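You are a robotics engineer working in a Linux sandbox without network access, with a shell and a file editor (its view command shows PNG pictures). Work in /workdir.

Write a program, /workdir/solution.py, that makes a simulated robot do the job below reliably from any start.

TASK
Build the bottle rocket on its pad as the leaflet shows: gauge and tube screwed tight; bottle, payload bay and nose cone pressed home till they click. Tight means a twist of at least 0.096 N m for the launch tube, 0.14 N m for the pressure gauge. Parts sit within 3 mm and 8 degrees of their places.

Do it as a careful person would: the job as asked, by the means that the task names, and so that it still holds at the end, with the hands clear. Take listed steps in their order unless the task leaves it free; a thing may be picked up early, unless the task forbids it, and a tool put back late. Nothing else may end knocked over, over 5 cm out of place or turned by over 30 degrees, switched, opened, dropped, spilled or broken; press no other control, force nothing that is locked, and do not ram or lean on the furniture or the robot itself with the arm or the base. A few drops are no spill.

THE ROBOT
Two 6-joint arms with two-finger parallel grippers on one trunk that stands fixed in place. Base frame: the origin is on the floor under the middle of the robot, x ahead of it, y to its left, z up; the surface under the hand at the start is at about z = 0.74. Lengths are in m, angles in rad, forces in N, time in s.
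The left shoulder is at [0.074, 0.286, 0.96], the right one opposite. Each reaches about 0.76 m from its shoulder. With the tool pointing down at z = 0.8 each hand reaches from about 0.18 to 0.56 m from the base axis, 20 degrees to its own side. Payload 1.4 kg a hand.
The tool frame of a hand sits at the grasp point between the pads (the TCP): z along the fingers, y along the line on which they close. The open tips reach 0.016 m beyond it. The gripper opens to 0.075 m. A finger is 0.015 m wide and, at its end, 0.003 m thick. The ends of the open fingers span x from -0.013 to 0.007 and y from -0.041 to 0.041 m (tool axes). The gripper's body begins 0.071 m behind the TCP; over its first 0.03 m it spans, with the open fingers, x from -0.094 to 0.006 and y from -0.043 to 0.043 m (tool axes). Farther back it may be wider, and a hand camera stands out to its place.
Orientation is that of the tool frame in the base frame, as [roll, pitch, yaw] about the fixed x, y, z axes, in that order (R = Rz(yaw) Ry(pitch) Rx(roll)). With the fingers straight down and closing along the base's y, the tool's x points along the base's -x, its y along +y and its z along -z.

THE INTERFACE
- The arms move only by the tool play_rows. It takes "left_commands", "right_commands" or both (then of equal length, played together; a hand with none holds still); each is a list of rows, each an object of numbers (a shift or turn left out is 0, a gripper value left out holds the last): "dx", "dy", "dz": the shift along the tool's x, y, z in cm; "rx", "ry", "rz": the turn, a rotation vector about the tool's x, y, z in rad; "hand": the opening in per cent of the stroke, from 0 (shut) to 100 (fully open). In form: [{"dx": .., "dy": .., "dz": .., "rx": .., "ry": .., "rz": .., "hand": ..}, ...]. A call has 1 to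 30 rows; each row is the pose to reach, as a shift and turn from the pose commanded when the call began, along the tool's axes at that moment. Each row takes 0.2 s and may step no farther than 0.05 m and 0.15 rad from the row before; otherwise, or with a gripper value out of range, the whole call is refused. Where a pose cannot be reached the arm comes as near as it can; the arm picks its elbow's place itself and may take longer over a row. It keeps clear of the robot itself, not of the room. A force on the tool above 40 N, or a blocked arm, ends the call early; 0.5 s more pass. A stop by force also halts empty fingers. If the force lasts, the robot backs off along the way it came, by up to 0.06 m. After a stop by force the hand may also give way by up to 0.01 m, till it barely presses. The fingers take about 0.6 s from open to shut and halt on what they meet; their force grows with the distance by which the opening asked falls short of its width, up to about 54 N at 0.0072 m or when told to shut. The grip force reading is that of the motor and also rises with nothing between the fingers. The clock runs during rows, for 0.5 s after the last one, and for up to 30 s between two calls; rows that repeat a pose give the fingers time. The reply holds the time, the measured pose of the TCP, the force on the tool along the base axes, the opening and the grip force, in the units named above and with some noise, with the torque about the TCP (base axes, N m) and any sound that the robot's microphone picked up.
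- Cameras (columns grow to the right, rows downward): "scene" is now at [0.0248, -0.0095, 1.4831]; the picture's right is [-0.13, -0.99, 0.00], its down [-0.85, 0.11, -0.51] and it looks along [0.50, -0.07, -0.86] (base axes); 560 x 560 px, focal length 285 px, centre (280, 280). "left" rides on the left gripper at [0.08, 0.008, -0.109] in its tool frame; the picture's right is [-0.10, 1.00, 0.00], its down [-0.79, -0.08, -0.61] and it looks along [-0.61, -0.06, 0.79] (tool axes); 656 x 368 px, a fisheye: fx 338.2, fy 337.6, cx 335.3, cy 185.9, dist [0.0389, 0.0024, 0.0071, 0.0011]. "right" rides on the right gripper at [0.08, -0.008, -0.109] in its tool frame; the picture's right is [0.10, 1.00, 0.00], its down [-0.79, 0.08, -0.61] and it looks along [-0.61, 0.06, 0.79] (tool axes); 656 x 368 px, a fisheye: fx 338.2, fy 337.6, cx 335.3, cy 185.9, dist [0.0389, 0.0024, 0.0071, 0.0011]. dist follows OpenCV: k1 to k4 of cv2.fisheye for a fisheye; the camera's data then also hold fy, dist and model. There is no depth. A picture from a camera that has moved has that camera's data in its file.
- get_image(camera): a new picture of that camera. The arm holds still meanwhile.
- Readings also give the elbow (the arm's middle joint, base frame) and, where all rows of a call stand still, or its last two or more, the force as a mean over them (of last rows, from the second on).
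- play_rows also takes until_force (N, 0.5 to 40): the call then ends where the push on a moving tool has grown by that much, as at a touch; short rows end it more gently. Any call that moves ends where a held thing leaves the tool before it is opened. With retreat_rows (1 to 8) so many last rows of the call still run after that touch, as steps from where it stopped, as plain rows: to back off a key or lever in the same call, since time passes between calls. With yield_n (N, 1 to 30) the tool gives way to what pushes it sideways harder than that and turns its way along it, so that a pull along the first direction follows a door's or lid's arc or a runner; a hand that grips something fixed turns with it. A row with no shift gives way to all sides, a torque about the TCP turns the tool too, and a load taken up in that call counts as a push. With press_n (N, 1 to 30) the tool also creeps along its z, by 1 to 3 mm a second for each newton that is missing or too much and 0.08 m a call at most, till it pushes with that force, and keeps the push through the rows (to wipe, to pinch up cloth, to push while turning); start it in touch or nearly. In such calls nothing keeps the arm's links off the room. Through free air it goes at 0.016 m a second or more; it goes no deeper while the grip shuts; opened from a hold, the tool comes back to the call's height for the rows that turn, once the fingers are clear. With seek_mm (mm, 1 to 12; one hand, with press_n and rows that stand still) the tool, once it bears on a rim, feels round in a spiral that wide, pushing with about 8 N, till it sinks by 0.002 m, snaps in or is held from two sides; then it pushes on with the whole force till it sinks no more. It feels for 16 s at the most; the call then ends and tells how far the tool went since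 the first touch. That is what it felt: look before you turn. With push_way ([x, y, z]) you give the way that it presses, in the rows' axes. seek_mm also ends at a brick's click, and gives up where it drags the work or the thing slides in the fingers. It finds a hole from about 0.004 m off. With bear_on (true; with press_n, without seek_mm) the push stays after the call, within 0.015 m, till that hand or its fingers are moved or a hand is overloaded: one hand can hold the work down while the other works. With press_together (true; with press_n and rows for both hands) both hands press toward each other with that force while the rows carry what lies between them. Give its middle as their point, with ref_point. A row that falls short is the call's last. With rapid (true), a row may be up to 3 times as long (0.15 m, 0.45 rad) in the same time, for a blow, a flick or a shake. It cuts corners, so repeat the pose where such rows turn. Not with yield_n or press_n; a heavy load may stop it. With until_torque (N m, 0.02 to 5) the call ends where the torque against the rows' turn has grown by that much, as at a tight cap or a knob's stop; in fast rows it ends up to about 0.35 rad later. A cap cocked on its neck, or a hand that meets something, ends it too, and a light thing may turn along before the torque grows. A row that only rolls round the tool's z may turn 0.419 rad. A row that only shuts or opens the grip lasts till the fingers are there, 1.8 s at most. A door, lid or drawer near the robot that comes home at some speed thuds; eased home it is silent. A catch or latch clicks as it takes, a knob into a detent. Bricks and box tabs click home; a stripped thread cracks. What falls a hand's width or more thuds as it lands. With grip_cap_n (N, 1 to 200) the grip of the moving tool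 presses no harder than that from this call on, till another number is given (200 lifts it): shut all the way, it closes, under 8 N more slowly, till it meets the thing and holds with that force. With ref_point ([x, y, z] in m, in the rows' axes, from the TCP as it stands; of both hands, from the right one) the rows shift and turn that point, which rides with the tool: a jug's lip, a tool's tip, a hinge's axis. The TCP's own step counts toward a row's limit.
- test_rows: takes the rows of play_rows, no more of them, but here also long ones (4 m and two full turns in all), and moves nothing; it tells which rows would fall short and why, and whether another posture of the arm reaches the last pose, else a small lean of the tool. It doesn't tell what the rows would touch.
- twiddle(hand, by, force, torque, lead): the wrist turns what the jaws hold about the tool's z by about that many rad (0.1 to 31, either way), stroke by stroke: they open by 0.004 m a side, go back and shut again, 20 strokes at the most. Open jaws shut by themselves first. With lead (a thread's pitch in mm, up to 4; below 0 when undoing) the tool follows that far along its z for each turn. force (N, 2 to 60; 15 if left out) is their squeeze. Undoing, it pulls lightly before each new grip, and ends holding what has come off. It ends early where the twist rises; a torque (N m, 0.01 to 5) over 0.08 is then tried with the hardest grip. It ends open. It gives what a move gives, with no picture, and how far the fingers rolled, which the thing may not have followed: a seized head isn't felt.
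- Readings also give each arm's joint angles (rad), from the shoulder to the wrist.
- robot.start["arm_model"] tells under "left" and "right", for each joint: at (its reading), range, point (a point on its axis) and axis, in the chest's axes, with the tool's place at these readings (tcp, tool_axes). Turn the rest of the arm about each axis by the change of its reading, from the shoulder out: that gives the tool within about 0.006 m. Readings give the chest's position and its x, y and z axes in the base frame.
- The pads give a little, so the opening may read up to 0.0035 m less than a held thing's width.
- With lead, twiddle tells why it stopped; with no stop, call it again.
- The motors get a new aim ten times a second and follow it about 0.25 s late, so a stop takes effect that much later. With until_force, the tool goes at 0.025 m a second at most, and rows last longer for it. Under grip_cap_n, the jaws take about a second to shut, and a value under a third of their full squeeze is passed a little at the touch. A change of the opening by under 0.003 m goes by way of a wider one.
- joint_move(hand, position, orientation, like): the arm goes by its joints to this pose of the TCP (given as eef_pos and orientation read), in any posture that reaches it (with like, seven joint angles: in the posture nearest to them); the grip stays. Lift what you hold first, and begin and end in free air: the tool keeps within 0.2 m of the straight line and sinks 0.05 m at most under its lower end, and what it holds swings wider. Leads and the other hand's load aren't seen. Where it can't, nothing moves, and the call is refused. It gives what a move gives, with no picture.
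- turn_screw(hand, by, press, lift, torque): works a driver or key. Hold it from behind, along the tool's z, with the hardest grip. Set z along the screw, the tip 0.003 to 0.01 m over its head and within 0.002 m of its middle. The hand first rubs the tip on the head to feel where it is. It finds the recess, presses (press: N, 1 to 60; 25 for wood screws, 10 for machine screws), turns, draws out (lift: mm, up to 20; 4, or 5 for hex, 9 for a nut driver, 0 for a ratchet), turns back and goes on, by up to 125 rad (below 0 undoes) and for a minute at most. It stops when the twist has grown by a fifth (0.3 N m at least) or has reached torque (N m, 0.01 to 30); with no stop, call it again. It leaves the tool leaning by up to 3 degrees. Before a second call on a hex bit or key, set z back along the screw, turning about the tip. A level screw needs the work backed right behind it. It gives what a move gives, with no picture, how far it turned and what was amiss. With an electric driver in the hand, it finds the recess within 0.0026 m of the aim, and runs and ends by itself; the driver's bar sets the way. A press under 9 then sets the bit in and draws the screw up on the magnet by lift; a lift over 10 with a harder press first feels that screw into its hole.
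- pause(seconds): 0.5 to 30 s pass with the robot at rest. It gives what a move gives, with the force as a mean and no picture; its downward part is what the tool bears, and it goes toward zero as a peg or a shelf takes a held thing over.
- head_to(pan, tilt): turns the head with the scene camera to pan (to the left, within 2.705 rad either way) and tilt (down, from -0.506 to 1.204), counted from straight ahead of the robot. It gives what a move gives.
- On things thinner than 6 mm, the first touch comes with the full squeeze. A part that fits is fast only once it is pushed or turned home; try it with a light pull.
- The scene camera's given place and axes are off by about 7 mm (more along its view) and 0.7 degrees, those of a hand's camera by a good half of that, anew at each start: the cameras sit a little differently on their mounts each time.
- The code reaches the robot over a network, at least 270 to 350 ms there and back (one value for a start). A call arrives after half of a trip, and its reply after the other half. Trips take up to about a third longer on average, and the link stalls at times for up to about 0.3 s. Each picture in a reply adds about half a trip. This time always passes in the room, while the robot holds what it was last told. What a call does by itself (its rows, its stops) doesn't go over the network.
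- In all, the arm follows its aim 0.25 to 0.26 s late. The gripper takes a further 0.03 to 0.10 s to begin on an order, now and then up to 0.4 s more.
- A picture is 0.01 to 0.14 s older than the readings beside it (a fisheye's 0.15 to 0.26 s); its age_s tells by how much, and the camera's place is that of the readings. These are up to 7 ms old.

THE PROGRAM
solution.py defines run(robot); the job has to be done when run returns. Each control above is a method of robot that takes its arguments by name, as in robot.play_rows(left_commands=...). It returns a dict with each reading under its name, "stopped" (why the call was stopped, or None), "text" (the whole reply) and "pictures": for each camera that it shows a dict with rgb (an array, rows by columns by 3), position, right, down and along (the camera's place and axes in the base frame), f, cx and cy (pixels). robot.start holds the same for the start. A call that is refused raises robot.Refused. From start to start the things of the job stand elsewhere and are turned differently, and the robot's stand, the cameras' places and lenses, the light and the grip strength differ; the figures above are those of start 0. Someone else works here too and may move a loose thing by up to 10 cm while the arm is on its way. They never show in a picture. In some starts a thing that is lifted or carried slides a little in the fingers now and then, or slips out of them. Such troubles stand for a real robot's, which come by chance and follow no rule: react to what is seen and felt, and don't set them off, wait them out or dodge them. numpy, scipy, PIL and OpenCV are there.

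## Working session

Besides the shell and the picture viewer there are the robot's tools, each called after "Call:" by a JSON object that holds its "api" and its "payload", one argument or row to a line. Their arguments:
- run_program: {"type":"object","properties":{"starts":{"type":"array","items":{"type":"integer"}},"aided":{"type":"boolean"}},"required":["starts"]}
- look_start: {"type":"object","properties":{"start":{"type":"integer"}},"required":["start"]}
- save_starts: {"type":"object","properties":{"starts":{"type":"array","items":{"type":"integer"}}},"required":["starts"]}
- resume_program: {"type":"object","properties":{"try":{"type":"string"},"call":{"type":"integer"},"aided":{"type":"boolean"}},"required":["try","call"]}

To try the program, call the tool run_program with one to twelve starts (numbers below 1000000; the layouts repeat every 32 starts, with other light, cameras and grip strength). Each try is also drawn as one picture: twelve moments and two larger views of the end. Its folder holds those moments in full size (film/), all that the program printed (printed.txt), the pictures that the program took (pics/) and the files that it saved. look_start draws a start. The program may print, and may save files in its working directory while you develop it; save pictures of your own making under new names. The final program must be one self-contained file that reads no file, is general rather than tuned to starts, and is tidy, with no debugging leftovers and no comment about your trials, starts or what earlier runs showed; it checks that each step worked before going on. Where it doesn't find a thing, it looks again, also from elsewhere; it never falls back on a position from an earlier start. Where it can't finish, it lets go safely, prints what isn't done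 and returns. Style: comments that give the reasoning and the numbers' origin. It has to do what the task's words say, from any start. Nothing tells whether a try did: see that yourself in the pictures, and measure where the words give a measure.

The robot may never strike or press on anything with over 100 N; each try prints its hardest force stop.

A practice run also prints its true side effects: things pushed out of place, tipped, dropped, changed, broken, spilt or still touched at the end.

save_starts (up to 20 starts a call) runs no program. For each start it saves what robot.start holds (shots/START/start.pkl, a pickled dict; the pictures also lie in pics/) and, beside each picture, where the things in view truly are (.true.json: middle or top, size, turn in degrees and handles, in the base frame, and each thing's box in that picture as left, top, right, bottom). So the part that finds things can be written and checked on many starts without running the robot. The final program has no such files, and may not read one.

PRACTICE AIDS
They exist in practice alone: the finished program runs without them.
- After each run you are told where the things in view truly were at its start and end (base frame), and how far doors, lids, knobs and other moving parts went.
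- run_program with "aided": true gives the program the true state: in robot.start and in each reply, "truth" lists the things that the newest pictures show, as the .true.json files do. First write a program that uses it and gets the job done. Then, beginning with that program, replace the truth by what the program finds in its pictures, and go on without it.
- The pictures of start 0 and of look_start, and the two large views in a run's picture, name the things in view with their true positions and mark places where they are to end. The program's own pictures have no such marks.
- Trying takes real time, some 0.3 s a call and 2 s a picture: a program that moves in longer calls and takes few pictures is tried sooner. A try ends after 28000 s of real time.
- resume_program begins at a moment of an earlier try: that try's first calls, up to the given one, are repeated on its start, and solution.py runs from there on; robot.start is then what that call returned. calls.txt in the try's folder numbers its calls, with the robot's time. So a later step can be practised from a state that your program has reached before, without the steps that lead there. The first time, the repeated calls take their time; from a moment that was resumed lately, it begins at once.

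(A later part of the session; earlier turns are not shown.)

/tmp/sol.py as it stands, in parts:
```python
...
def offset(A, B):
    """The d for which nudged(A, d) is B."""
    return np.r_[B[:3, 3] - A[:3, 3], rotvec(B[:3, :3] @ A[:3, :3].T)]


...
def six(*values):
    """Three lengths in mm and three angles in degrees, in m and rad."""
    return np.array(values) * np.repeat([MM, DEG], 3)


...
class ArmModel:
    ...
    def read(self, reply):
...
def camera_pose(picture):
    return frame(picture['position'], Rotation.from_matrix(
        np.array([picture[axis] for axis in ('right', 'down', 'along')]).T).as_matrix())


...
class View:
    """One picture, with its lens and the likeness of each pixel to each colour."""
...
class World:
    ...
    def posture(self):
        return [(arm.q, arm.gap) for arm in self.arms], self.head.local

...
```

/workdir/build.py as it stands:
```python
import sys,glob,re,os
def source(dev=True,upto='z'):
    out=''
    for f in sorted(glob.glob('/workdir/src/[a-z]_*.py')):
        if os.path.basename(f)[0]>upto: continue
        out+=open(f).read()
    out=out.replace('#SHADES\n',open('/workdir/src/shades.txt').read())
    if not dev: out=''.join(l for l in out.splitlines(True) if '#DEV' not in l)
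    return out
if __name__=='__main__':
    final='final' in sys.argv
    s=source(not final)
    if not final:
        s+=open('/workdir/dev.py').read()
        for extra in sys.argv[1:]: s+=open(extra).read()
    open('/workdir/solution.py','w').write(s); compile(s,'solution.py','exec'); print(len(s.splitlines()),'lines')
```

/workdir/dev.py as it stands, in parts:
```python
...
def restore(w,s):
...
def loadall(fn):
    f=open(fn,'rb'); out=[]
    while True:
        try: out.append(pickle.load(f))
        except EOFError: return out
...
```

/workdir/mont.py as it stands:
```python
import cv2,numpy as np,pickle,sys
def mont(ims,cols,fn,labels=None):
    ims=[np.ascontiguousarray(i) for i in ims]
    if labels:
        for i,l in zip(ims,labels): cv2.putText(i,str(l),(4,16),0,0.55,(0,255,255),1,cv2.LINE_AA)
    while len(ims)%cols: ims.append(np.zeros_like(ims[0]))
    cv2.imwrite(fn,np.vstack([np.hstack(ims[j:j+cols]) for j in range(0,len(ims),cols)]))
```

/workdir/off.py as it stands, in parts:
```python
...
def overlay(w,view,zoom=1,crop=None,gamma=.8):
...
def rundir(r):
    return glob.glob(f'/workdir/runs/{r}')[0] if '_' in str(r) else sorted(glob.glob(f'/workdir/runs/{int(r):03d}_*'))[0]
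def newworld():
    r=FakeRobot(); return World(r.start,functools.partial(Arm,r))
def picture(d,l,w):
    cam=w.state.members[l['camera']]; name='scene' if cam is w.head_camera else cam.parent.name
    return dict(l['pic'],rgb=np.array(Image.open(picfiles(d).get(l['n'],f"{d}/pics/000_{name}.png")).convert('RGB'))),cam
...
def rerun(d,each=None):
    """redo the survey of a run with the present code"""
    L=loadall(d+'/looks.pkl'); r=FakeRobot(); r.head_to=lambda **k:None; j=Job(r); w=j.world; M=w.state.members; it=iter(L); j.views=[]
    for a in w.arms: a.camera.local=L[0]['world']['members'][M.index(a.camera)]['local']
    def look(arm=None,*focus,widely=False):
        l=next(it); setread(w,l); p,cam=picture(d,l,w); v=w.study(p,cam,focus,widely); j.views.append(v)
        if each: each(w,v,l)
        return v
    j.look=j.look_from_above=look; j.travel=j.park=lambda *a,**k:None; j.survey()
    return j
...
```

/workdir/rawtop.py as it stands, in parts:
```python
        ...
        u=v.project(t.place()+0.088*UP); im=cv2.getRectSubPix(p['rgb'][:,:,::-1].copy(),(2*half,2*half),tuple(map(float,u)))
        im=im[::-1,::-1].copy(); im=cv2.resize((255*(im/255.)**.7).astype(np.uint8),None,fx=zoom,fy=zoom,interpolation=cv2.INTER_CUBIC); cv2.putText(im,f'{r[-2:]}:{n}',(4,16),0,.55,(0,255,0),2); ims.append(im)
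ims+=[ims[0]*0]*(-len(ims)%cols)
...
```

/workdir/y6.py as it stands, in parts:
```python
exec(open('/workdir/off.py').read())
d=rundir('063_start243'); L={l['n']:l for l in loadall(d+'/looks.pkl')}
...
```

```bash
cd /workdir; awk -F'[][]' '$2>=1239 && $2<=1384' runs/063_start238/log.txt | grep -v "  to " | cut -c1-150; awk -F'[][]' '$2>=1400 && $2<=1440' runs/063_start238/log.txt | grep -v "  to " | cut -c1-150
```

```text
[1239] look r | pad 0.72 e[  6.3 -12.1   0. ] t0/0
[1239] askew 0.2
[1239] mark
[1239] === bay
[1239] leg 2.7 right tilt 40 goal
[1242] look r | bay 0.64 e[  1.4 -17.2   0.4] t0/0
[1247] look r | bay 0.50 e[  1.4 -17.3   0.4] t0/0
[1249] gap 58.6
[1251] look r | bay 0.66 e[  0.4 -17.8   1.7] t1/1
[1251] leg 2.5 right tilt 40 goal
[1253] look r | bay 0.52 e[  7.3 -12.    0.2] t1/0 | bottle 0.85 e[  8.  -13.4  -0.9] t0/0
[1255] helper worth 1.7 far 0.25
[1256] aligned bay aside [0. 0. 0.]
[1257] look r | bay 0.51 e[  7.2 -12.5   2.2] t0/0 | bottle 0.82 e[  8.  -13.2  -0.9] t0/0
[1258] look l | bay 0.61 e[  7.2 -12.5   2.2] t0/0 | bottle 0.73 e[  8.  -13.2  -0.9] t0/0
[1261] look r | bay 0.51 e[  7.7 -13.    1.1] t0/0 | bottle 0.76 e[  8.  -13.2  -0.9] t0/0
[1262] look l | bay 0.37 e[  7.7 -13.    1.4] t0/0 | bottle 0.80 e[  8.  -13.2  -0.9] t0/0
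[1273]   >> heard: snap
[1274]   press h 1.4 off [ 1.   2.3 -0.   0.4 -0.3  0.3] F [-0.4 -1.2  3.6] snap
[1278] look l | bay 0.49 e[  7.6 -12.4   1.1] t1/0
[1279] look r | bay 0.31 e[  8.  -13.1   1. ] t1/0
[1279] home? bay [ 0.2 -0.4  2.2] lean 0.7 score 0.49
[1279] mark
[1279] === ballast
[1279] leg 4.3 right tilt 30 goal
[1282] look r | ballast 0.81 e[ -5.6 -10.8  -0.1] t0/0
[1290] look r | ballast 0.86 e[ -5.5 -10.6  -0.1] t0/0
[1292] gap 41.8
[1294] look r | ballast 0.80 e[ -4.  -11.6   0.1] t2/1
[1294] leg 3.8 right tilt 31 goal
[1296] look r | bay 0.40 e[  7.8 -12.5  -0.5] t0/0 | ballast 0.75 e[  7.5 -11.9   1. ] t0/0
[1298] helper worth 2.3 far 0.25
[1299] aligned ballast aside [0. 0. 0.]
[1300] look r | bay 0.35 e[  7.8 -12.6  -0.3] t0/0 | ballast 0.68 e[  7.8 -12.5   0.6] t0/1
[1301] look l | bay 0.34 e[  7.7 -12.6   0.1] t0/0 | ballast 0.51 e[  7.6 -12.6   1. ] t0/1
[1304] look r | bay 0.37 e[  7.7 -12.6   0.1] t0/0 | ballast 0.80 e[  7.8 -11.9   1.6] t0/1
[1305] look l | bay 0.40 e[  7.7 -12.7   0.3] t0/0 | ballast 0.59 e[  7.8 -11.9   1.6] t0/1
[1311]   press h 1.2 off [-0.4  1.1 -0.  -0.1 -0.6 -0.1] F [-6.  -3.9  0.2] 
[1315] look l | ballast 0.60 e[  7.6 -12.5   0.8] t2/0
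[1316] look r | ballast 0.80 e[  7.3 -11.8   1.1] t1/0
[1316] home? ballast [0.4 0.5 0.3] lean 1.1 score 0.80
[1316] mark
[1316] === chute
[1316] leg 3.7 right tilt 30 goal
[1319] look r | chute 1.03 e[ 0.2 -8.9 -0.1] t0/0
[1324] look r | chute 0.76 e[ 0.2 -8.9 -0.1] t0/0
[1327] gap 27.0
[1329] look r | chute 0.81 e[ 1.3 -8.5  0.2] t1/1
[1329] leg 3.5 right tilt 31 goal
[1331] look r | chute 0.82 e[  7.7 -11.4   0.9] t0/1 | ballast 0.82 e[  7.  -11.6   0.9] t0/0
[1333] helper worth 1.4 far 0.3
[1334] aligned chute aside [0. 0. 0.]
[1335] look r | chute 0.84 e[  7.5 -11.6   1.8] t1/0 | ballast 0.81 e[  7.  -11.6   1.1] t0/0
[1336]   swinging [ 2.4 -1.1 -4.8  0.  -0.  -0.1]
[1338] look l | chute 0.64 e[  7.5 -12.7   1.9] t1/0 | ballast -0.05 e[  7.1 -11.7   1.1] t0/0
[1341] look r | chute 0.82 e[  7.9 -11.5   1.4] t0/1 | ballast 0.82 e[  7.1 -11.7   1.2] t0/0
[1342]   reconsider chute 57 0 best 14 of 52 staying 0 move 13
[1342] look l | chute 0.40 e[16.9 -9.1 10.5] t1/1 | ballast 0.00 e[  7.2 -11.6   1. ] t0/0
[1349] aligned chute aside [-0.8  0.8  0. ]
[1350] look r | chute 0.88 e[  7.4 -11.7   0.6] t3/1 | ballast 0.60 e[  7.6 -12.6   1.1] t0/0
[1351] look l | chute 0.60 e[  7.2 -11.8   0.8] t3/1 | ballast 0.02 e[  7.8 -12.6   1. ] t0/0
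[1354] look r | chute 0.80 e[  7.4 -12.4   0.7] t0/1 | ballast 0.81 e[  7.7 -12.6   1. ] t0/0
[1355]   reconsider chute 67 -2 best 15 of 52 staying 0 move 14
[1355] look l | chute 0.42 e[16.5 -9.  10.3] t1/1 | ballast -0.03 e[  7.6 -12.6   1. ] t0/0
[1362] aligned chute aside [ 0.1 -1.6  0. ]
[1363] look r | chute 0.87 e[  7.6 -11.7   1.2] t3/2 | ballast 0.67 e[  8.7 -11.5   1. ] t0/0
[1364] look l | chute 0.59 e[  8.2 -11.4   0.8] t3/2 | ballast 0.13 e[  8.8 -11.4   1. ] t0/0
[1367] look r | chute 0.83 e[  9.3 -12.3  -0. ] t0/1 | ballast 0.82 e[  8.6 -11.6   1. ] t0/0
[1368]   reconsider chute 64 0 best 15 of 52 staying 0 move 13
[1368] look l | chute 0.42 e[16.6 -9.4  9.2] t2/1 | ballast -0.03 e[  8.6 -11.6   1. ] t0/0
[1375] aligned chute aside [1.2 1.5 0. ]
[1376] look r | chute 0.89 e[  7.7 -11.3   1.4] t4/2 | ballast 0.64 e[  7.9 -11.3   1. ] t1/0
[1377] look l | chute 0.59 e[  7.7 -11.3   1.4] t4/2 | ballast 0.13 e[  7.9 -11.3   1. ] t1/0
[1380] look r | chute 0.81 e[  8.5 -11.9   0.7] t1/1 | ballast 0.82 e[  7.8 -11.3   1. ] t1/0
[1381] look l | chute -0.08 e[  8.4 -12.    0.8] t1/1 | ballast -0.04 e[  7.8 -11.3   1. ] t1/0
[1400] look r | chute 0.67 e[  9.1 -12.5   8.5] t3/6
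[1400] home? chute [0.4 0.1 7.6] lean 2.1 score 0.68
[1400]   find chute [(0.56, [0.52, -0.07]), (0.49, [0.52, -0.07])] ballast
[1400] TROUBLE the chute does not sit in its place
[1400] === chute
[1400] home? chute [-0.8  0.7  1.8] lean 4.8 score 0.56
[1400] home? chute [-0.8  0.7  1.8] lean 4.8 score 0.56
[1400] mark
[1400] === nose
[1400] leg 2.6 right tilt 40 goal
[1403] look r | nose 1.11 e[ -3.2 -13.7   0.5] t0/0
[1407] look r | nose 1.19 e[ -3.2 -13.8   0.5] t0/0
[1412] gap 58.9
[1414] look r | nose 0.99 e[ -2.  -13.8   1.1] t1/1
[1414] leg 2.5 right tilt 40 goal
[1416] look r | nose 1.07 e[  7.6 -11.6   1.7] t0/0 | bay 0.98 e[  6.9 -11.9   0.8] t0/0
[1419] helper worth 1.8 far 0.25
[1420] aligned nose aside [0. 0. 0.]
[1421] look r | nose 0.98 e[  5.9 -11.5   1.5] t1/0 | bay 0.52 e[  7.2 -11.5   0.8] t0/0
[1422]   reconsider nose 93 -5 best 29 of 52 staying 7 move 17
[1422] look l | nose 0.80 e[  3.9 -12.5 -15.2] t8/0 | bay -0.15 e[  7.1 -11.4   0.8] t0/0
[1425] look r | nose 0.98 e[  3.8 -14.6  -0.5] t13/8 | bay 0.42 e[  7.3 -11.6   0.8] t0/0
[1426]   reconsider nose 91 -2 best 17 of 52 staying 3 move 18
[1426] look l | nose 0.63 e[14.9 -7.4 11.7] t8/8 | bay 0.39 e[  7.2 -11.6   0.8] t0/0
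[1434] aligned nose aside [-0.6  0.5  0. ]
[1435] look r | nose 0.94 e[  6.9 -12.    0.8] t1/1 | bay 0.32 e[  6.3 -13.    0.8] t0/1
[1436]   reconsider nose 112 -6 best 26 of 52 staying 12 move 15
[1436] look l | nose 0.73 e[15.1 -6.7 12.4] t1/1 | bay 0.30 e[  6.7 -11.8   0.8] t0/1
[1439] look r | nose 0.95 e[  6.1 -11.    0.4] t1/1 | bay 0.11 e[  4.7 -13.7  -0.2] t0/2
[1440]   reconsider nose 111 -6 best 25 of 52 staying 9 move 15
[1440] look l | nose 0.75 e[14.6 -5.5 12.4] t1/1 | bay 0.43 e[  4.7 -13.8  -0.2] t0/2
```

```bash
cd /workdir; export OMP_NUM_THREADS=1 OPENBLAS_NUM_THREADS=1; cat > shy.py <<'E'
# overlays BEFORE the look's update
exec(open('/workdir/off.py').read())
cols=int(sys.argv[1]); ims=[]
for a in sys.argv[2:]:
    r,ns=a.split(':'); d=rundir(r); L={l['n']:l for l in loadall(d+'/looks.pkl')}
    for n in map(int,ns.split(',')):
        w=newworld(); restore(w,L[n]['world']); p,cam=picture(d,L[n],w); v=View(p,cam,w.posture()); A=cam.parent
        print(n,'arm err',offset(A.reading,A.tool)/six(*[1]*6),'pic-read',offset(A.reading@A.camera_mount,camera_pose(p))/six(*[1]*6),'q',A.q.round(2))
        im=cv2.resize(overlay(w,v,1,gamma=.8),(656,368)); cv2.putText(im,f'{r[-2:]}:{n}',(4,16),0,.55,(0,255,0),2); ims.append(im)
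ims+=[ims[0]*0]*(-len(ims)%cols)
cv2.imwrite('v/a.png',np.vstack([np.hstack(ims[k:k+cols]) for k in range(0,len(ims),cols)]))
E
python3 shy.py 2 063_start238:1305,1338,1342,1422; grep -c swinging runs/063_*/log.txt | tr '\n' ' '; grep -h "of 52" runs/063_*/log.txt | wc -l; grep "of 52" runs/063_*/log.txt | grep -v start238 | cut -c10-110
```

```text
1305 arm err [  3.9 -17.6   8.6  -1.3  -5.7  -0.2] pic-read [ 0.1 -0.1  0.2 -0.2 -0.2 -0. ] q [-0.5  0.3  1.4  1.   2.3  1. ]
1338 arm err [  5.6 -15.1  13.1  -0.   -5.7   0.1] pic-read [-0.9  0.1 -0.3  0.  -0.1  0. ] q [-0.2  0.9  0.4  1.2  2.1  0.6]
1342 arm err [  4.7 -14.9  12.9  -0.   -5.7   0. ] pic-read [-0.8  0.1 -0.4 -0.  -0.1  0. ] q [-0.2  0.9  0.4  1.2  2.1  0.6]
1422 arm err [  3.8 -16.9  13.6  -0.6  -5.6   0.1] pic-read [ 1.8 -0.8 -1.1 -0.3 -0.7 -0.1] q [-0.3  1.   0.5  1.1  2.   0.5]
runs/063_start226/log.txt:0 runs/063_start231/log.txt:0 runs/063_start234/log.txt:0 runs/063_start235/log.txt:0 runs/063_start236/log.txt:0 runs/063_start237/log.txt:0 runs/063_start238/log.txt:6 runs/063_start239/log.txt:0 runs/063_start240/log.txt:0 runs/063_start241/log.txt:1 runs/063_start242/log.txt:0 runs/063_start243/log.txt:0 19
start231/log.txt:[745]   reconsider bay 212 7 best 41 of 52 staying 41 move 0
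start239/log.txt:[370]   reconsider can 139 12 best 32 of 52 staying 32 move 0
start240/log.txt:[354]   reconsider can 141 14 best 33 of 52 staying 33 move 0
```

View /workdir/v/a.png

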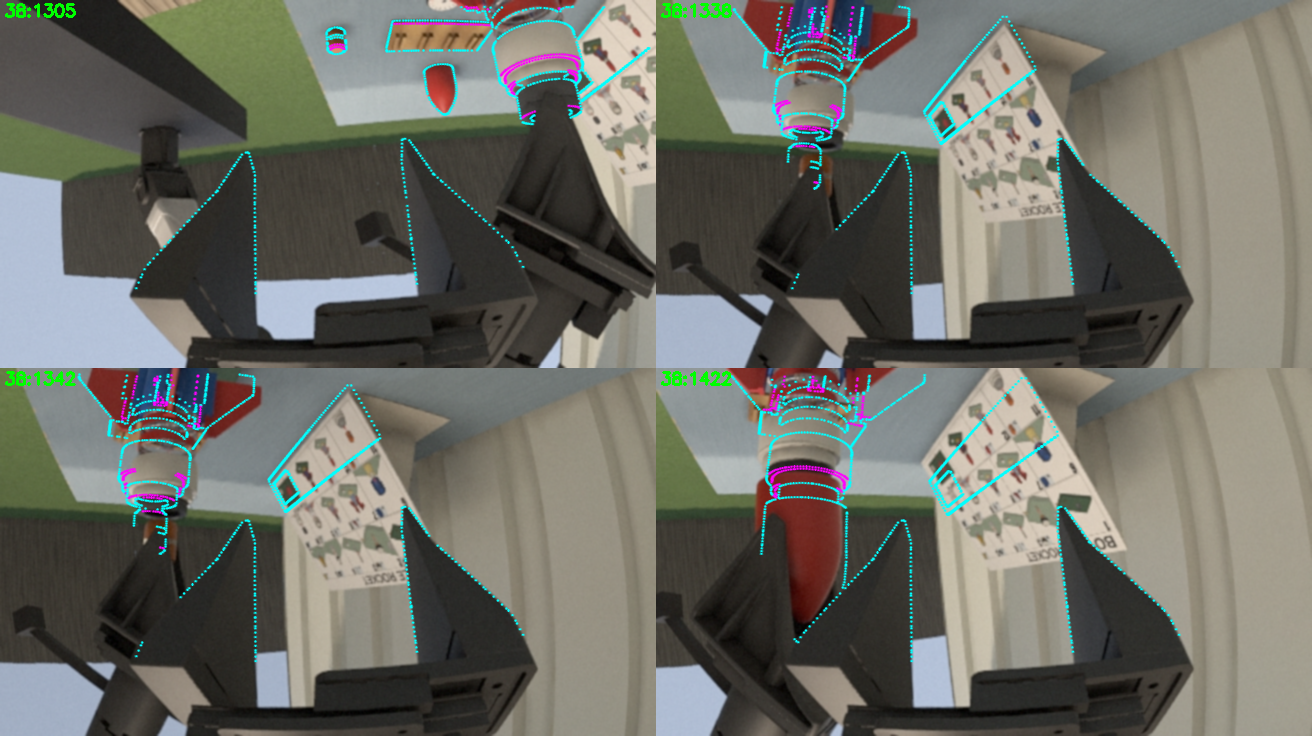

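```bash
cd /workdir; cat src/g_sight.py
```

```text
# ---------------------------------------------------------------------------
# Finding things and keeping track of them
# ---------------------------------------------------------------------------

# The colours by which each kind is sought, and the height and half width of that patch in mm.
# The large and striking come first, so that they are not taken for something smaller.
TELLTALES = dict(
    pad=(['green'], 22, 70), leaflet=(['green'], 41, 32), rack=(['wood', 'red'], 20, 55),
    stand=(['wood'], 20, 35), can=(['blue'], 35, 32), collar=(['yellow'], 28, 26),
    nose=(['red'], 45, 32), bay=(['white'], 22, 30), gauge=(['white', 'black'], 25, 20),
    chute=(['orange'], 22, 15), seal=(['black'], 5, 16), ballast=(['lead'], 12, 21),
    bottle=(['red'], 91, 22), tube=(['white'], 20, 14), fin=(['red'], 10, 22))
LEAFLET_PATCH = (0.143, 0.022, 0.041)       # its dark green picture of the rocket from above
FURNITURE = ('pad', 'leaflet', 'rack', 'stand')
PALE = ('tube', 'bay')      # on their shaded side these have the table's colour
FAINT = ('seal', 'bottle')  # their edges tell little: the one is mostly hidden, the other clear
# Scores of View.match(): enough from one picture, enough from several, and proof of absence.
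SURE, SEEN, UNSEEN = 0.5, 0.33, -0.15
AREA = (0.505, 0), (0.335, 0.63)      # the middle and the half sizes of where things are sought
first = operator.itemgetter(0)


def resting_poses(kind, fallen):
    """The ways in which a thing may stand or lie on a flat surface, its middle over the origin."""
    yaws = dict(can=np.arange(0, 90, 15), leaflet=np.arange(-115, -64, 5)).get(
        kind, np.arange(0, 360, 15) if kind in FURNITURE + ('fin',) else [0])
    turns = [rot_z(yaw * DEG) for yaw in yaws]
    if fallen and kind not in FURNITURE:
        if kind in ('gauge', 'collar', 'can', 'bottle', 'bay', 'ballast'):
            turns += [R @ rot_x(TURN / 2) for R in turns]
        rolls = dict(can=[45], fin=[0, 180]).get(kind, [0])
        leans = dict(gauge=[58, 90], collar=[97], nose=[90, 113]).get(kind, [90])
        turns += [rot_z(yaw * DEG) @ rot_x(tilt * DEG) @ rot_z(roll * DEG)
                  for yaw in range(0, 360, 20) for tilt in leans for roll in rolls]
    shape = SHAPES[kind]
    return [frame([*-(R @ shape.centre)[:2], -(shape.corners @ R[2]).min()], R) for R in turns]


class World:
    def __init__(self, start, make_arm):
        self.state = state = Filter()
        self.arms = [make_arm(state, name, start) for name in ('left', 'right')]
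        self.head = Node(state, None, camera_pose(start['pictures']['scene']))
        self.head_camera = Node(state, self.head, np.eye(4), six(5, 5, 8, 0.5, 0.5, 0.5))
        self.table_colours = {}
        self.parts = parts = {kind: Thing(state, kind) for kind in TELLTALES
                              if kind not in ('tube', 'fin')}
        parts['socket'] = Thing(state, 'socket', parts['pad'], frame(SOCKET_PLACE),
                                six(1, 1, 0.3, 0, 0, 0))
        parts['stud'] = Thing(state, 'stud', parts['pad'], frame(STUD_PLACE), six(2, 2, 0.5, 0, 0, 0))
        parts['tube'] = Thing(state, 'tube', parts['stand'], STAND_HOLE, six(2, 2, 0.5, 1, 1, 0))
        self.fins = [Thing(state, 'fin', parts['rack'], slot, six(2, 1, 0.3, 1, 0.3, 1))
                     for slot in RACK_SLOTS]
        parts['rocket'] = Thing(state, 'rocket', parts['socket'])     # the room that it will take up
        parts['rocket'].found = False
        self.things = [*parts.values(), *self.fins]
        self.scores = {}
        self.setbacks = 0       # how often the present step has gone wrong
        self.footprint = []     # places where things have stood, which therefore are table

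    def bodies(self, camera, without=()):
        return ([body for arm in self.arms for body in arm.bodies(camera) if body[2] not in without]
                + [(thing.shape, thing.pose(), thing) for thing in self.things
                   if thing.known() and thing not in without] + [(TRUNK, np.eye(4), None)])

    def group(self, node):
        """A node with all that rides on it."""
        return [node] + [t for t in self.things if t is not node and t.found and t.rides_on(node)]

    def ground(self, p):
        """The height of what a loose thing would lie on at p."""
        pad = self.parts['pad']
        on_pad = pad.found and (abs(carry(inv(pad.local), p)[:2]) < pad.shape.high[:2]).all()
        return TABLE + PAD_TOP * on_pad

    def posture(self):
        return [(arm.q, arm.gap) for arm in self.arms], self.head.local

    def revisit(self, views):
        """Each of some views in turn, with the robot as it stood for that picture."""
        now = self.posture()
        for view in [*views, None]:
            joints, self.head.local = view.posture if view else now
            for arm, (arm.q, arm.gap) in zip(self.arms, joints):
                arm.correct(0)
            if view:
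                yield view

    def study(self, picture, camera, focus=(), widely=False):
        """Learn from a picture. The things in focus are checked more closely than the rest.
        A loose thing that is not where it was is sought all over the picture."""
        view = View(picture, camera, self.posture())
        self.table_colours[camera] = view.read_colours(self.bodies(camera),
                                                       self.table_colours.get(camera))
        self.scores, hints, nodes = {}, {}, []
        fingers = camera.parent.fingers if widely and camera is not self.head_camera else []
        for node in fingers + self.things:
            if node in fingers or node.known() and self.worth_fitting(view, node, focus):
                if self.track(view, node, node in focus, hints):
                    nodes.append(node)
        self.fit(view, [n for n in nodes if n in fingers or n.known()], hints)
        if self.parts['pad'].found and not widely:
            self.mind_the_pad(view, self.parts['pad'])
        for thing in self.things:
            if thing in focus and (thing in nodes or thing in self.scores):
                self.scrutinise(view, thing)
            score = self.scores.get(thing, 1) * thing.found
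            if thing.parent is None and score < (SEEN if thing in focus else UNSEEN):
                self.find(thing, [view], SURE, thing.touched)
        return view

    @staticmethod
    def worth_fitting(view, thing, focus):
        middle = thing.middle()
        pixels = thing.shape.radius * view.scale(middle)
        near = any(t.rides_on(thing) for t in focus) or view.scale(middle) > 600 or not focus
        return thing.kind != 'leaflet' and near and pixels > 4 and view.shows(view.project(middle), -0.7 * pixels)

    def pixel_spread(self, view, node, X, own=False):
        """The covariance of where X shows in the picture; with own, from the node's place alone."""
        J = view.slopes(np.array([X, X]), np.eye(2)) @ (node.jacobian() - view.camera.jacobian())
        at = node.at if own else slice(None)
        return J[:, at] @ self.state.P[at, at] @ J[:, at].T

    def track(self, view, node, closely, hints):
        """Check by its colours where a node shows. Returns whether its edges should be fitted."""
        X = carry(node.pose(), node.shape.centre)
        loose = isinstance(node, Thing) and not isinstance(node.parent, Thing)
        if isinstance(node, Thing) and not (loose or closely):
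            if np.trace(self.pixel_spread(view, node, X, own=True)) < 3 ** 2:
                return True
        spread = self.pixel_spread(view, node, X)
        reach = 3 * math.sqrt(np.linalg.eigvalsh(spread)[1]) + 3 + loose * 0.012 * view.scale(X)
        group = self.group(node)
        score, share, shift, noise = view.match([(n.shape, n.pose(), n) for n in group],
                                                self.bodies(view.camera, group), min(reach, 70))
        if shift is None or share < 0.2:
            return False
        if share > 0.4:
            self.scores[node] = score
        if score < 0.15:
            return score > -0.1 and (np.trace(spread) < 3 ** 2 or closely and node.kind not in FAINT)
        if loose and shift @ np.linalg.solve(spread + noise, shift) > 3.5 ** 2:
            if node.parent is None:
                node.blur(six(15, 15, 0, 0, 0, 5))
            elif node.parent is view.camera.parent and node.kind != 'tube':
                node.blur(six(8, 0.3, 8, 0.3, 8, 0.3))      # it has slid between the pads
            else:
                return True
        hints[node] = node.shape.centre, view.project(X) + shift, noise
        return True

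    @staticmethod
    def lose(thing):
        thing.last_place = thing.place()
        thing.parent, thing.found, thing.built = None, False, False

    def trial(self, view, thing, T, reach, detail=26):
        """How well a thing shows within reach of the pose T: the score, its weight as evidence,
        the best pose, and a hint for fit()."""
        group, X = self.group(thing), carry(T, thing.shape.centre)
        pixels = view.scale(X) * thing.shape.radius
        if not view.shows(view.project(X), -0.5 * pixels):
            return 0, 0, T, None
        score, share, shift, noise = view.match(
            [(n.shape, T @ inv(thing.pose()) @ n.pose(), None) for n in group],
            self.bodies(view.camera, group), reach * view.scale(X) + 2, detail)
        if shift is None or share < (0.3 if thing.kind in FURNITURE else 0.5):
            return 0, 0, T, None
        uv = view.project(X) + shift
        return (score, share * min(1, pixels / 16), shifted(T, view.on_plane(uv, X[2]) - X),
                (thing.shape.centre, uv, noise))

    def free(self, thing, T):
        """Whether a thing could be at T without reaching deep into another."""
        points = carry(T, np.vstack([thing.shape.skin, thing.shape.centre]))
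        return all(t.shape.distance(carry(inv(t.pose()), points)).min() > -0.005
                   for t in self.things if t.known() and not t.rides_on(thing))

    def ways_to_rest(self, view, thing, uv, fallen):
        """Scores and poses in which a thing might show about a pixel: the best first, and each
        unlike those before it."""
        poses, reach = resting_poses(thing.kind, fallen), min(0.5 * thing.shape.radius + 0.01, 0.07)
        floor = TABLE if thing.kind in FURNITURE else self.ground(view.on_plane(uv, TABLE + 0.02))
        tried, given = [], []
        for T in poses:
            patch = carry(T, LEAFLET_PATCH if thing.kind == 'leaflet' else thing.shape.centre)
            up = patch[2] if fallen else TELLTALES[thing.kind][1] * MM
            T = shifted(T, [*(view.on_plane(uv, floor + up) - patch)[:2], floor])
            tried.append(self.trial(view, thing, T, reach, 16))
        for _, _, T, _ in sorted(tried, key=first, reverse=True):
            alike = [norm(offset(T, P)[3:]) for P in given if abs(P[2, 2] - T[2, 2]) < 0.2]
            if len(alike) < 3 and min(alike, default=9) > 25 * DEG:
                given.append(T)
                score, weight, T, _ = max(
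                    (self.trial(view, thing, swung(T, carry(T, thing.shape.centre), rot_z(yaw * DEG)), 0.3 * reach)
                     for yaw in ((0, -5, 5) if len(poses) > 1 else (0,))), key=first)
                yield score * weight ** 0.3, T

    def sightings(self, view, thing, fallen):
        """The poses, with their scores, in which a thing would best explain patches of its colour."""
        colours, height, half = TELLTALES[thing.kind]
        for uv in self.patches(view, self.bodies(view.camera, self.group(thing)), colours, height * MM, half * MM):
            score, T = next(self.ways_to_rest(view, thing, uv, fallen))
            if score > 0.05 and (abs(T[:2, 3] - AREA[0]) < AREA[1]).all() and (
                    thing.kind in FURNITURE or self.free(thing, T)):
                yield score, T

    def poll(self, thing, T, views):
        """The mean score of a pose in some views, and each view's trial."""
        votes = [self.trial(view, thing, T, 0.008) for view in self.revisit(views)]
        scores, weights = np.array([vote[:2] for vote in votes]).T
        return scores @ weights / (weights.sum() + 0.1), votes

    def find(self, thing, views, needed=SEEN, fallen=True):
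        """Put a thing where some views agree best that it is, if they do agree on a place."""
        haunts = thing.seat.haunts() if thing.seat and not thing.found else []
        poses = [thing.pose()] * thing.found + [thing.seat.base.pose() @ local for local in haunts]
        polls = [self.poll(thing, T, views) for T in poses]
        if max(map(first, polls), default=0) < SURE + 0.1:
            for _, T in sorted((sighting for view in self.revisit(views)
                                for sighting in self.sightings(view, thing, fallen)), key=first)[::-1]:
                apart = [norm(offset(T, P) / six(15, 15, 15, 30, 30, 30)) for P in poses]
                if len(poses) < 5 + len(haunts) and min(apart, default=9) > 1:
                    score, votes = self.poll(thing, T, views)
                    letdowns = sum(norm(carry(T, thing.shape.centre) - p) < 0.025 for p in thing.missed_at)
                    poses.append(T)
                    polls.append((score * 0.8 ** letdowns, votes))
        self.polls = [(round(float(s), 2), T[:2, 3].round(2).tolist()) for (s, _), T in zip(polls, poses)] #DEV
        top = max(map(first, polls), default=-1)
        if top < needed or thing.found and top < polls[0][0] + 0.1:
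            return
        # Between places whose colours do about equally well, the edges decide.
        rivals = [i for i, (score, _) in enumerate(polls) if score >= max(needed, top - 0.2)]
        best = rivals[0] if len(rivals) == 1 else max(rivals, key=lambda i: self.merit(
            self.anchor, thing, None, poses[i], six(10, 10, 2, 3, 3, 6), views))
        score, votes = polls[best]
        if best < len(haunts):
            self.anchor(thing, thing.seat.base, haunts[best], six(3, 3, 4, 8, 8, 4), views)
        else:
            ranked = sorted(zip(views, votes), key=lambda p: p[1][0] * p[1][1], reverse=True)
            T = ranked[0][1][2]
            if fallen:
                T = self.which_way_up(thing, T, [view for view, _ in ranked[:4]], None if score > SURE else 0)
                if T is None:
                    return
            self.set_down(thing, T, views)
            self.footprint.append(thing.place()[:2])
        self.scores[thing] = score

    def merit(self, place, *arguments):
        """What anchor() or set_down() would return; nothing is changed."""
        with self.state.supposing():
            return place(*arguments)

    def anchor(self, thing, base, local, sigma, views):
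        """Place a thing afresh and fit it to some views. Returns how much of its edges shows in them."""
        thing.put(base, local, sigma, carry(local, thing.shape.centre))
        thing.found, support = True, 0
        for view, (score, _, _, hint) in zip(self.revisit(views), self.poll(thing, thing.pose(), views)[1]):
            if score > SEEN / 2 or hint and thing.kind in PALE:
                self.fit(view, self.group(thing), {thing: hint} if score > SEEN / 2 else {})
                support += view.support(thing, self.bodies(view.camera)).sum()
        return support

    def set_down(self, thing, T, views):
        """As anchor(), for a loose thing that rests about as T has it."""
        upright = abs(T[2, 2]) > 0.999
        if not upright or len(resting_poses(thing.kind, False)) > 1:
            T = max((swung(T, carry(T, thing.shape.centre), rot_z(yaw * DEG)) for yaw in (0, -3, 3, -7, 7)),
                    key=lambda T: self.poll(thing, T, views)[0])
        return self.anchor(thing, None, T, six(30, 30, 0.1, 0, 0, 8) if upright else six(30, 30, 2, 4, 4, 12), views)

    def which_way_up(self, thing, T, views, support=None):
        """Colours tell well where a thing is, but edges tell better how it lies. Returns the way of
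        resting about T whose edges show best; or None, if T's support is not clearly outdone."""

        def lead(P):
            return 1 if P[2, 2] < 0.9 else 1.1 if thing.touched else 2

        options = [T]
        for view in self.revisit(views[:1]):
            uv = view.project(carry(T, thing.shape.centre))
            options += [P for _, P in self.ways_to_rest(view, thing, uv, True)]
        merits = [lead(P) * self.merit(self.set_down, thing, P, views) for P in options]
        self.merits = [(round(lean(P) / DEG), round(heading(P[:3, 2]) / DEG), round(float(self.poll(thing, P, views)[0]), 2), round(float(m))) for P, m in zip(options, merits)] #DEV
        if support is None or max(merits) > 1.2 * lead(T) * max(support, 5):
            return options[np.argmax(merits)]
        return None

    def scrutinise(self, view, thing):
        """Settle by its edges what the colours leave in doubt about a thing that is seen from close by."""
        support = view.support(thing, self.bodies(view.camera))
        if thing.parent is None and (thing.touched or support.mean() < 0.2):
            T = self.which_way_up(thing, thing.pose(), [view], support.sum())
            if T is not None:
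                self.set_down(thing, T, [view])
                self.scores[thing] = self.poll(thing, thing.pose(), [view])[0]
        elif thing.parent in self.arms and len(support) > 30:
            # It may have slid or tipped between the pads by more than the fit can follow.
            # Each change is mm upward, mm along the pads, and degrees.
            astray, up = support.mean() < 0.12, thing.parent.tool[2, :3]
            changes = {(rise, 0, 0) for rise in (-7, 7, -14, 14) if astray or thing.kind != 'seal'}
            changes |= {(0, 0, tip) for tip in (-12, 12, -24, 24, -38, 38, -52, 52) if astray}
            if astray and view.camera.parent is not thing.parent and thing.kind not in FAINT:
                changes |= set(itertools.product((0, -7, 7, -14, 14), (0, -8, 8), (0, -12, 12)))
            self.reconsider(view, thing, support, six(4, 0.4, 4, 0.7, 5, 0.7), [
                shifted(swung(thing.local, np.zeros(3), rot_y(tip * DEG)),
                        (rise * up + along * np.cross(up, [0, 1, 0])) * MM) for rise, along, tip in changes])
        elif thing.kind == 'can' and thing.built and len(support) > 30:
            # A fin that bears on its rim can cock it on the collar.
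            cocked = [swung(shifted(thing.local, 0.003 * UP), CAN_PIVOT, rot(12 * DEG * level(a * DEG)))
                      for a in range(0, 360, 45)]
            self.reconsider(view, thing, support, six(3, 3, 2, 4, 4, 5), cocked * bool(support.mean() < 0.17))
            self.mind_the_grooves(view, thing)
        elif thing.kind == 'seal' and thing.parent and thing in self.scores:
            # The shadow at the socket's foot can pass for it, so only the very spot counts.
            self.scores[thing] = self.trial(view, thing, thing.pose(), 0.001)[0]
        if thing.kind not in FAINT:     # in deep shade or glare, its edges still show that it is there
            support = view.support(thing, self.bodies(view.camera))
            if len(support) > 20:
                self.scores[thing] = max(self.scores.get(thing, -1), 2.5 * (support.mean() - 0.03))

    def reconsider(self, view, thing, support, sigma, others):
        """Fit a thing afresh, where it is or at one of some other places on its parent, if its edges
        then show clearly better.

        Any fresh fit gains a little by bending to this one picture. So one that moves the thing is held
        against those that leave it where it is; the tube's sides show as well however far it has slid."""
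        if not others:
            return
        middle, options = thing.middle(), [thing.local, *others]

        def outcome(local):
            return self.anchor(thing, thing.parent, local, sigma, [view]), norm(thing.middle() - middle)

        merits, moves = np.array([self.merit(outcome, local) for local in options]).T
        moves[0] = 0
        staying = max(*merits[moves < 0.005], support.sum())
        needed = np.where(moves < 0.005, 1.6 * support.sum() + 8, staying + 7)
        best = np.argmax(merits * (merits > needed))
        if merits[best] > max(0.18 * len(support), needed[best]):
            note('  reconsider', thing.kind, len(support), round(support.sum()), 'best', round(merits[best]), 'of', len(options), 'staying', round(staying), 'move', round(moves[best] * 1e3)) #DEV
            self.anchor(thing, thing.parent, options[best], sigma, [view])
            self.scores[thing] = self.poll(thing, thing.pose(), [view])[0]

    def jostle(self):
        """Allow that the pad has been shifted a little."""
        self.parts['pad'].blur(six(3, 3, 0, 0, 0, 1.5))

    def mind_the_pad(self, view, pad):
        """The pad is light, and may be dragged by a centimetre or two. Its colour hardly tells of that,
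        as most of it still covers the same place; its edges do."""

        def support():
            return view.support(pad, self.bodies(view.camera))

        def refit():
            pad.blur(six(15, 15, 0, 0, 0, 7))
            self.fit(view, self.group(pad), {}, 0.025 * view.scale(pad.middle()) * 0.6 ** np.arange(3))
            return support().mean()

        before = support()
        if len(before) > 130 and before.mean() < 0.1:    # that many samples take in more than one side
            self.pad_note = before.mean(), self.merit(refit) #DEV
            if self.merit(refit) > max(before.mean(), 0.05) + 0.2:
                note('  pad refit %.2f %.2f' % self.pad_note) #DEV
                refit()

    def mind_the_grooves(self, view, can):
        """The rails' edges lie so close together that the fit can settle on the wrong ones. The groove
        down each rail is unmistakable: it is darker than the lips on both sides of it."""
        turns = np.arange(-30, 31) * 0.5 * DEG
        bodies, T = self.bodies(view.camera), can.pose()
        facing = unit(carry(inv(T), view.camera.place()) * [1, 1, 0])
        spots = np.array([(x, y, z) for z in range(16, 51, 3) for x, y in ((36.5, 0), (38, -5.3), (38, 5.3))]) * MM
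        darker, count = np.zeros((2, len(turns)))
        for rail in (rail for rail in RAILS if rail[:3, 0] @ facing > 0.6):
            uv = view.project(carry(spun(T, turns + heading(rail[:3, 0])), spots))
            bare = (view.shows(uv, 2) & (view.like(COLOURS.index('red'), uv) < 0.5)
                    & (view.cast(bodies, uv)[1] == [owner for _, _, owner in bodies].index(can)))
            light = np.log(cv2.remap(view.rgb, np.float32(uv), None, cv2.INTER_LINEAR).sum(-1) + 24)
            light, bare = light.reshape(len(turns), -1, 3), bare.reshape(len(turns), -1, 3).all(-1)
            darker += ((light[..., 1:].min(-1) - light[..., 0]) * bare).sum(1)
            count += bare.sum(1)
        darker /= np.maximum(count, 8)
        turn = turns[darker.argmax()]
        if darker.max() > max(0.55, 2 * darker[len(turns) // 2]) and abs(turn) > 2.2 * DEG and lean(can.local) < COCKED:
            note('  grooves %.1f %.2f' % (turn / DEG, darker.max())) #DEV
            self.anchor(can, can.parent, spun(can.local, turn), six(0.5, 0.5, 0.6, 0.5, 0.5, 1), [view])

    @staticmethod
    def patches(view, bodies, colours, height, half):
        """The pixels of up to three patches of these colours that no known body accounts for."""
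        cell = max(0.004, half / 4)
        xy = grid(np.subtract(*AREA) - 0.03, (np.add(AREA[1], 0.03) * 2 / cell).astype(int), cell)
        uv = view.project(np.dstack([xy, np.full(xy.shape[:2], TABLE + height)]))
        like = np.max([view.like(COLOURS.index(c), uv) for c in colours], 0) * view.shows(uv)
        likely = like > 0.3
        like[likely] -= view.like(view.cast(bodies, uv[likely])[3], uv[likely])
        like = np.float32(np.maximum(like, 0) * likely)
        inner, outer = (cv2.GaussianBlur(like, (0, 0), k * half / cell) for k in (0.55, 1.5))
        contrast = inner - outer
        peaks = (contrast >= cv2.dilate(contrast, np.ones((7, 7)))) & (contrast > 0.08)
        return uv[peaks][np.argsort(-contrast[peaks])[:3]]

    def fit(self, view, nodes, hints, coarse=()):
        """Update the filter with the nodes' edges, seeking them ever fewer pixels from where they should be."""
        if not nodes:
            return
        state, total, samples = self.state, np.zeros(len(self.state.P)), {}
        for reach in (0, *(round(pixels) for pixels in coarse if pixels > 8), 8, 5, 3, 2, 2):
            if reach >= 8 or reach == 3:
                samples = view.outlines(nodes, self.bodies(view.camera))
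            H, b, camera = np.zeros_like(state.P), np.zeros_like(total), view.camera.jacobian()
            for node in nodes:
                A, g = self.evidence(view, node, samples.get(node), hints.get(node), reach)
                J = node.jacobian() - camera
                H += J.T @ A @ J
                b += J.T @ g
            P = np.linalg.solve(np.eye(len(H)) + state.P @ H, state.P)
            step = P @ (b + H @ total) - total
            state.correct(step)
            total += step
        state.P = (P + P.T) / 2

    @staticmethod
    def evidence(view, node, samples, hint, reach):
        """What the picture says of a node's twist against the camera: information matrix and vector."""
        T = node.pose()
        A, g = np.zeros((6, 6)), np.zeros(6)
        if samples and len(samples[0]) > 5:
            edges, colours, side = samples
            X, uv, normal, _ = view.edge_places(T, edges)
            miss, quality = view.find_edges(uv, normal, colours, reach)
            noise = 0.3 * reach
            weight = quality / (1 + (miss / noise) ** 2) ** 1.5 / noise ** 2
            # Blur makes an outline seem up to 0.4 pixels too wide or narrow all round.
            rows = np.c_[view.slopes(X, normal), side]
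            A, g = rows.T * weight @ rows, rows.T @ (weight * miss)
            share = A[:6, 6] / (A[6, 6] + 0.4 ** -2)
            A, g = A[:6, :6] - np.outer(share, A[6, :6]), g[:6] - share * g[6]
        if hint:
            X = carry(T, hint[0])
            rows = view.slopes(np.array([X, X]), np.eye(2))
            miss = hint[1] - view.project(X)
            doubt = 1 + (reach > 0) * miss @ np.linalg.solve(hint[2], miss) / 2
            weighted = np.linalg.solve(hint[2] * doubt, rows)
            A, g = A + rows.T @ weighted, g + weighted.T @ miss
        # However many edges agree, the model's own errors set a floor to what they can tell.
        X = carry(T, node.shape.centre)
        ray = X - view.camera.place()
        across, turn = 0.15 * MM + 0.3 / view.scale(X), 0.1 * DEG + 0.2 * MM / node.shape.radius
        along = across + norm(ray) * (0.002 + 0.25 * MM / node.shape.radius)
        floor = pose_twists(X, onto(UP, ray)) * [across, across, along, *[turn] * 3]
        damp = np.linalg.inv(np.eye(6) + A @ floor @ floor.T)
        return damp @ A, damp @ g
```

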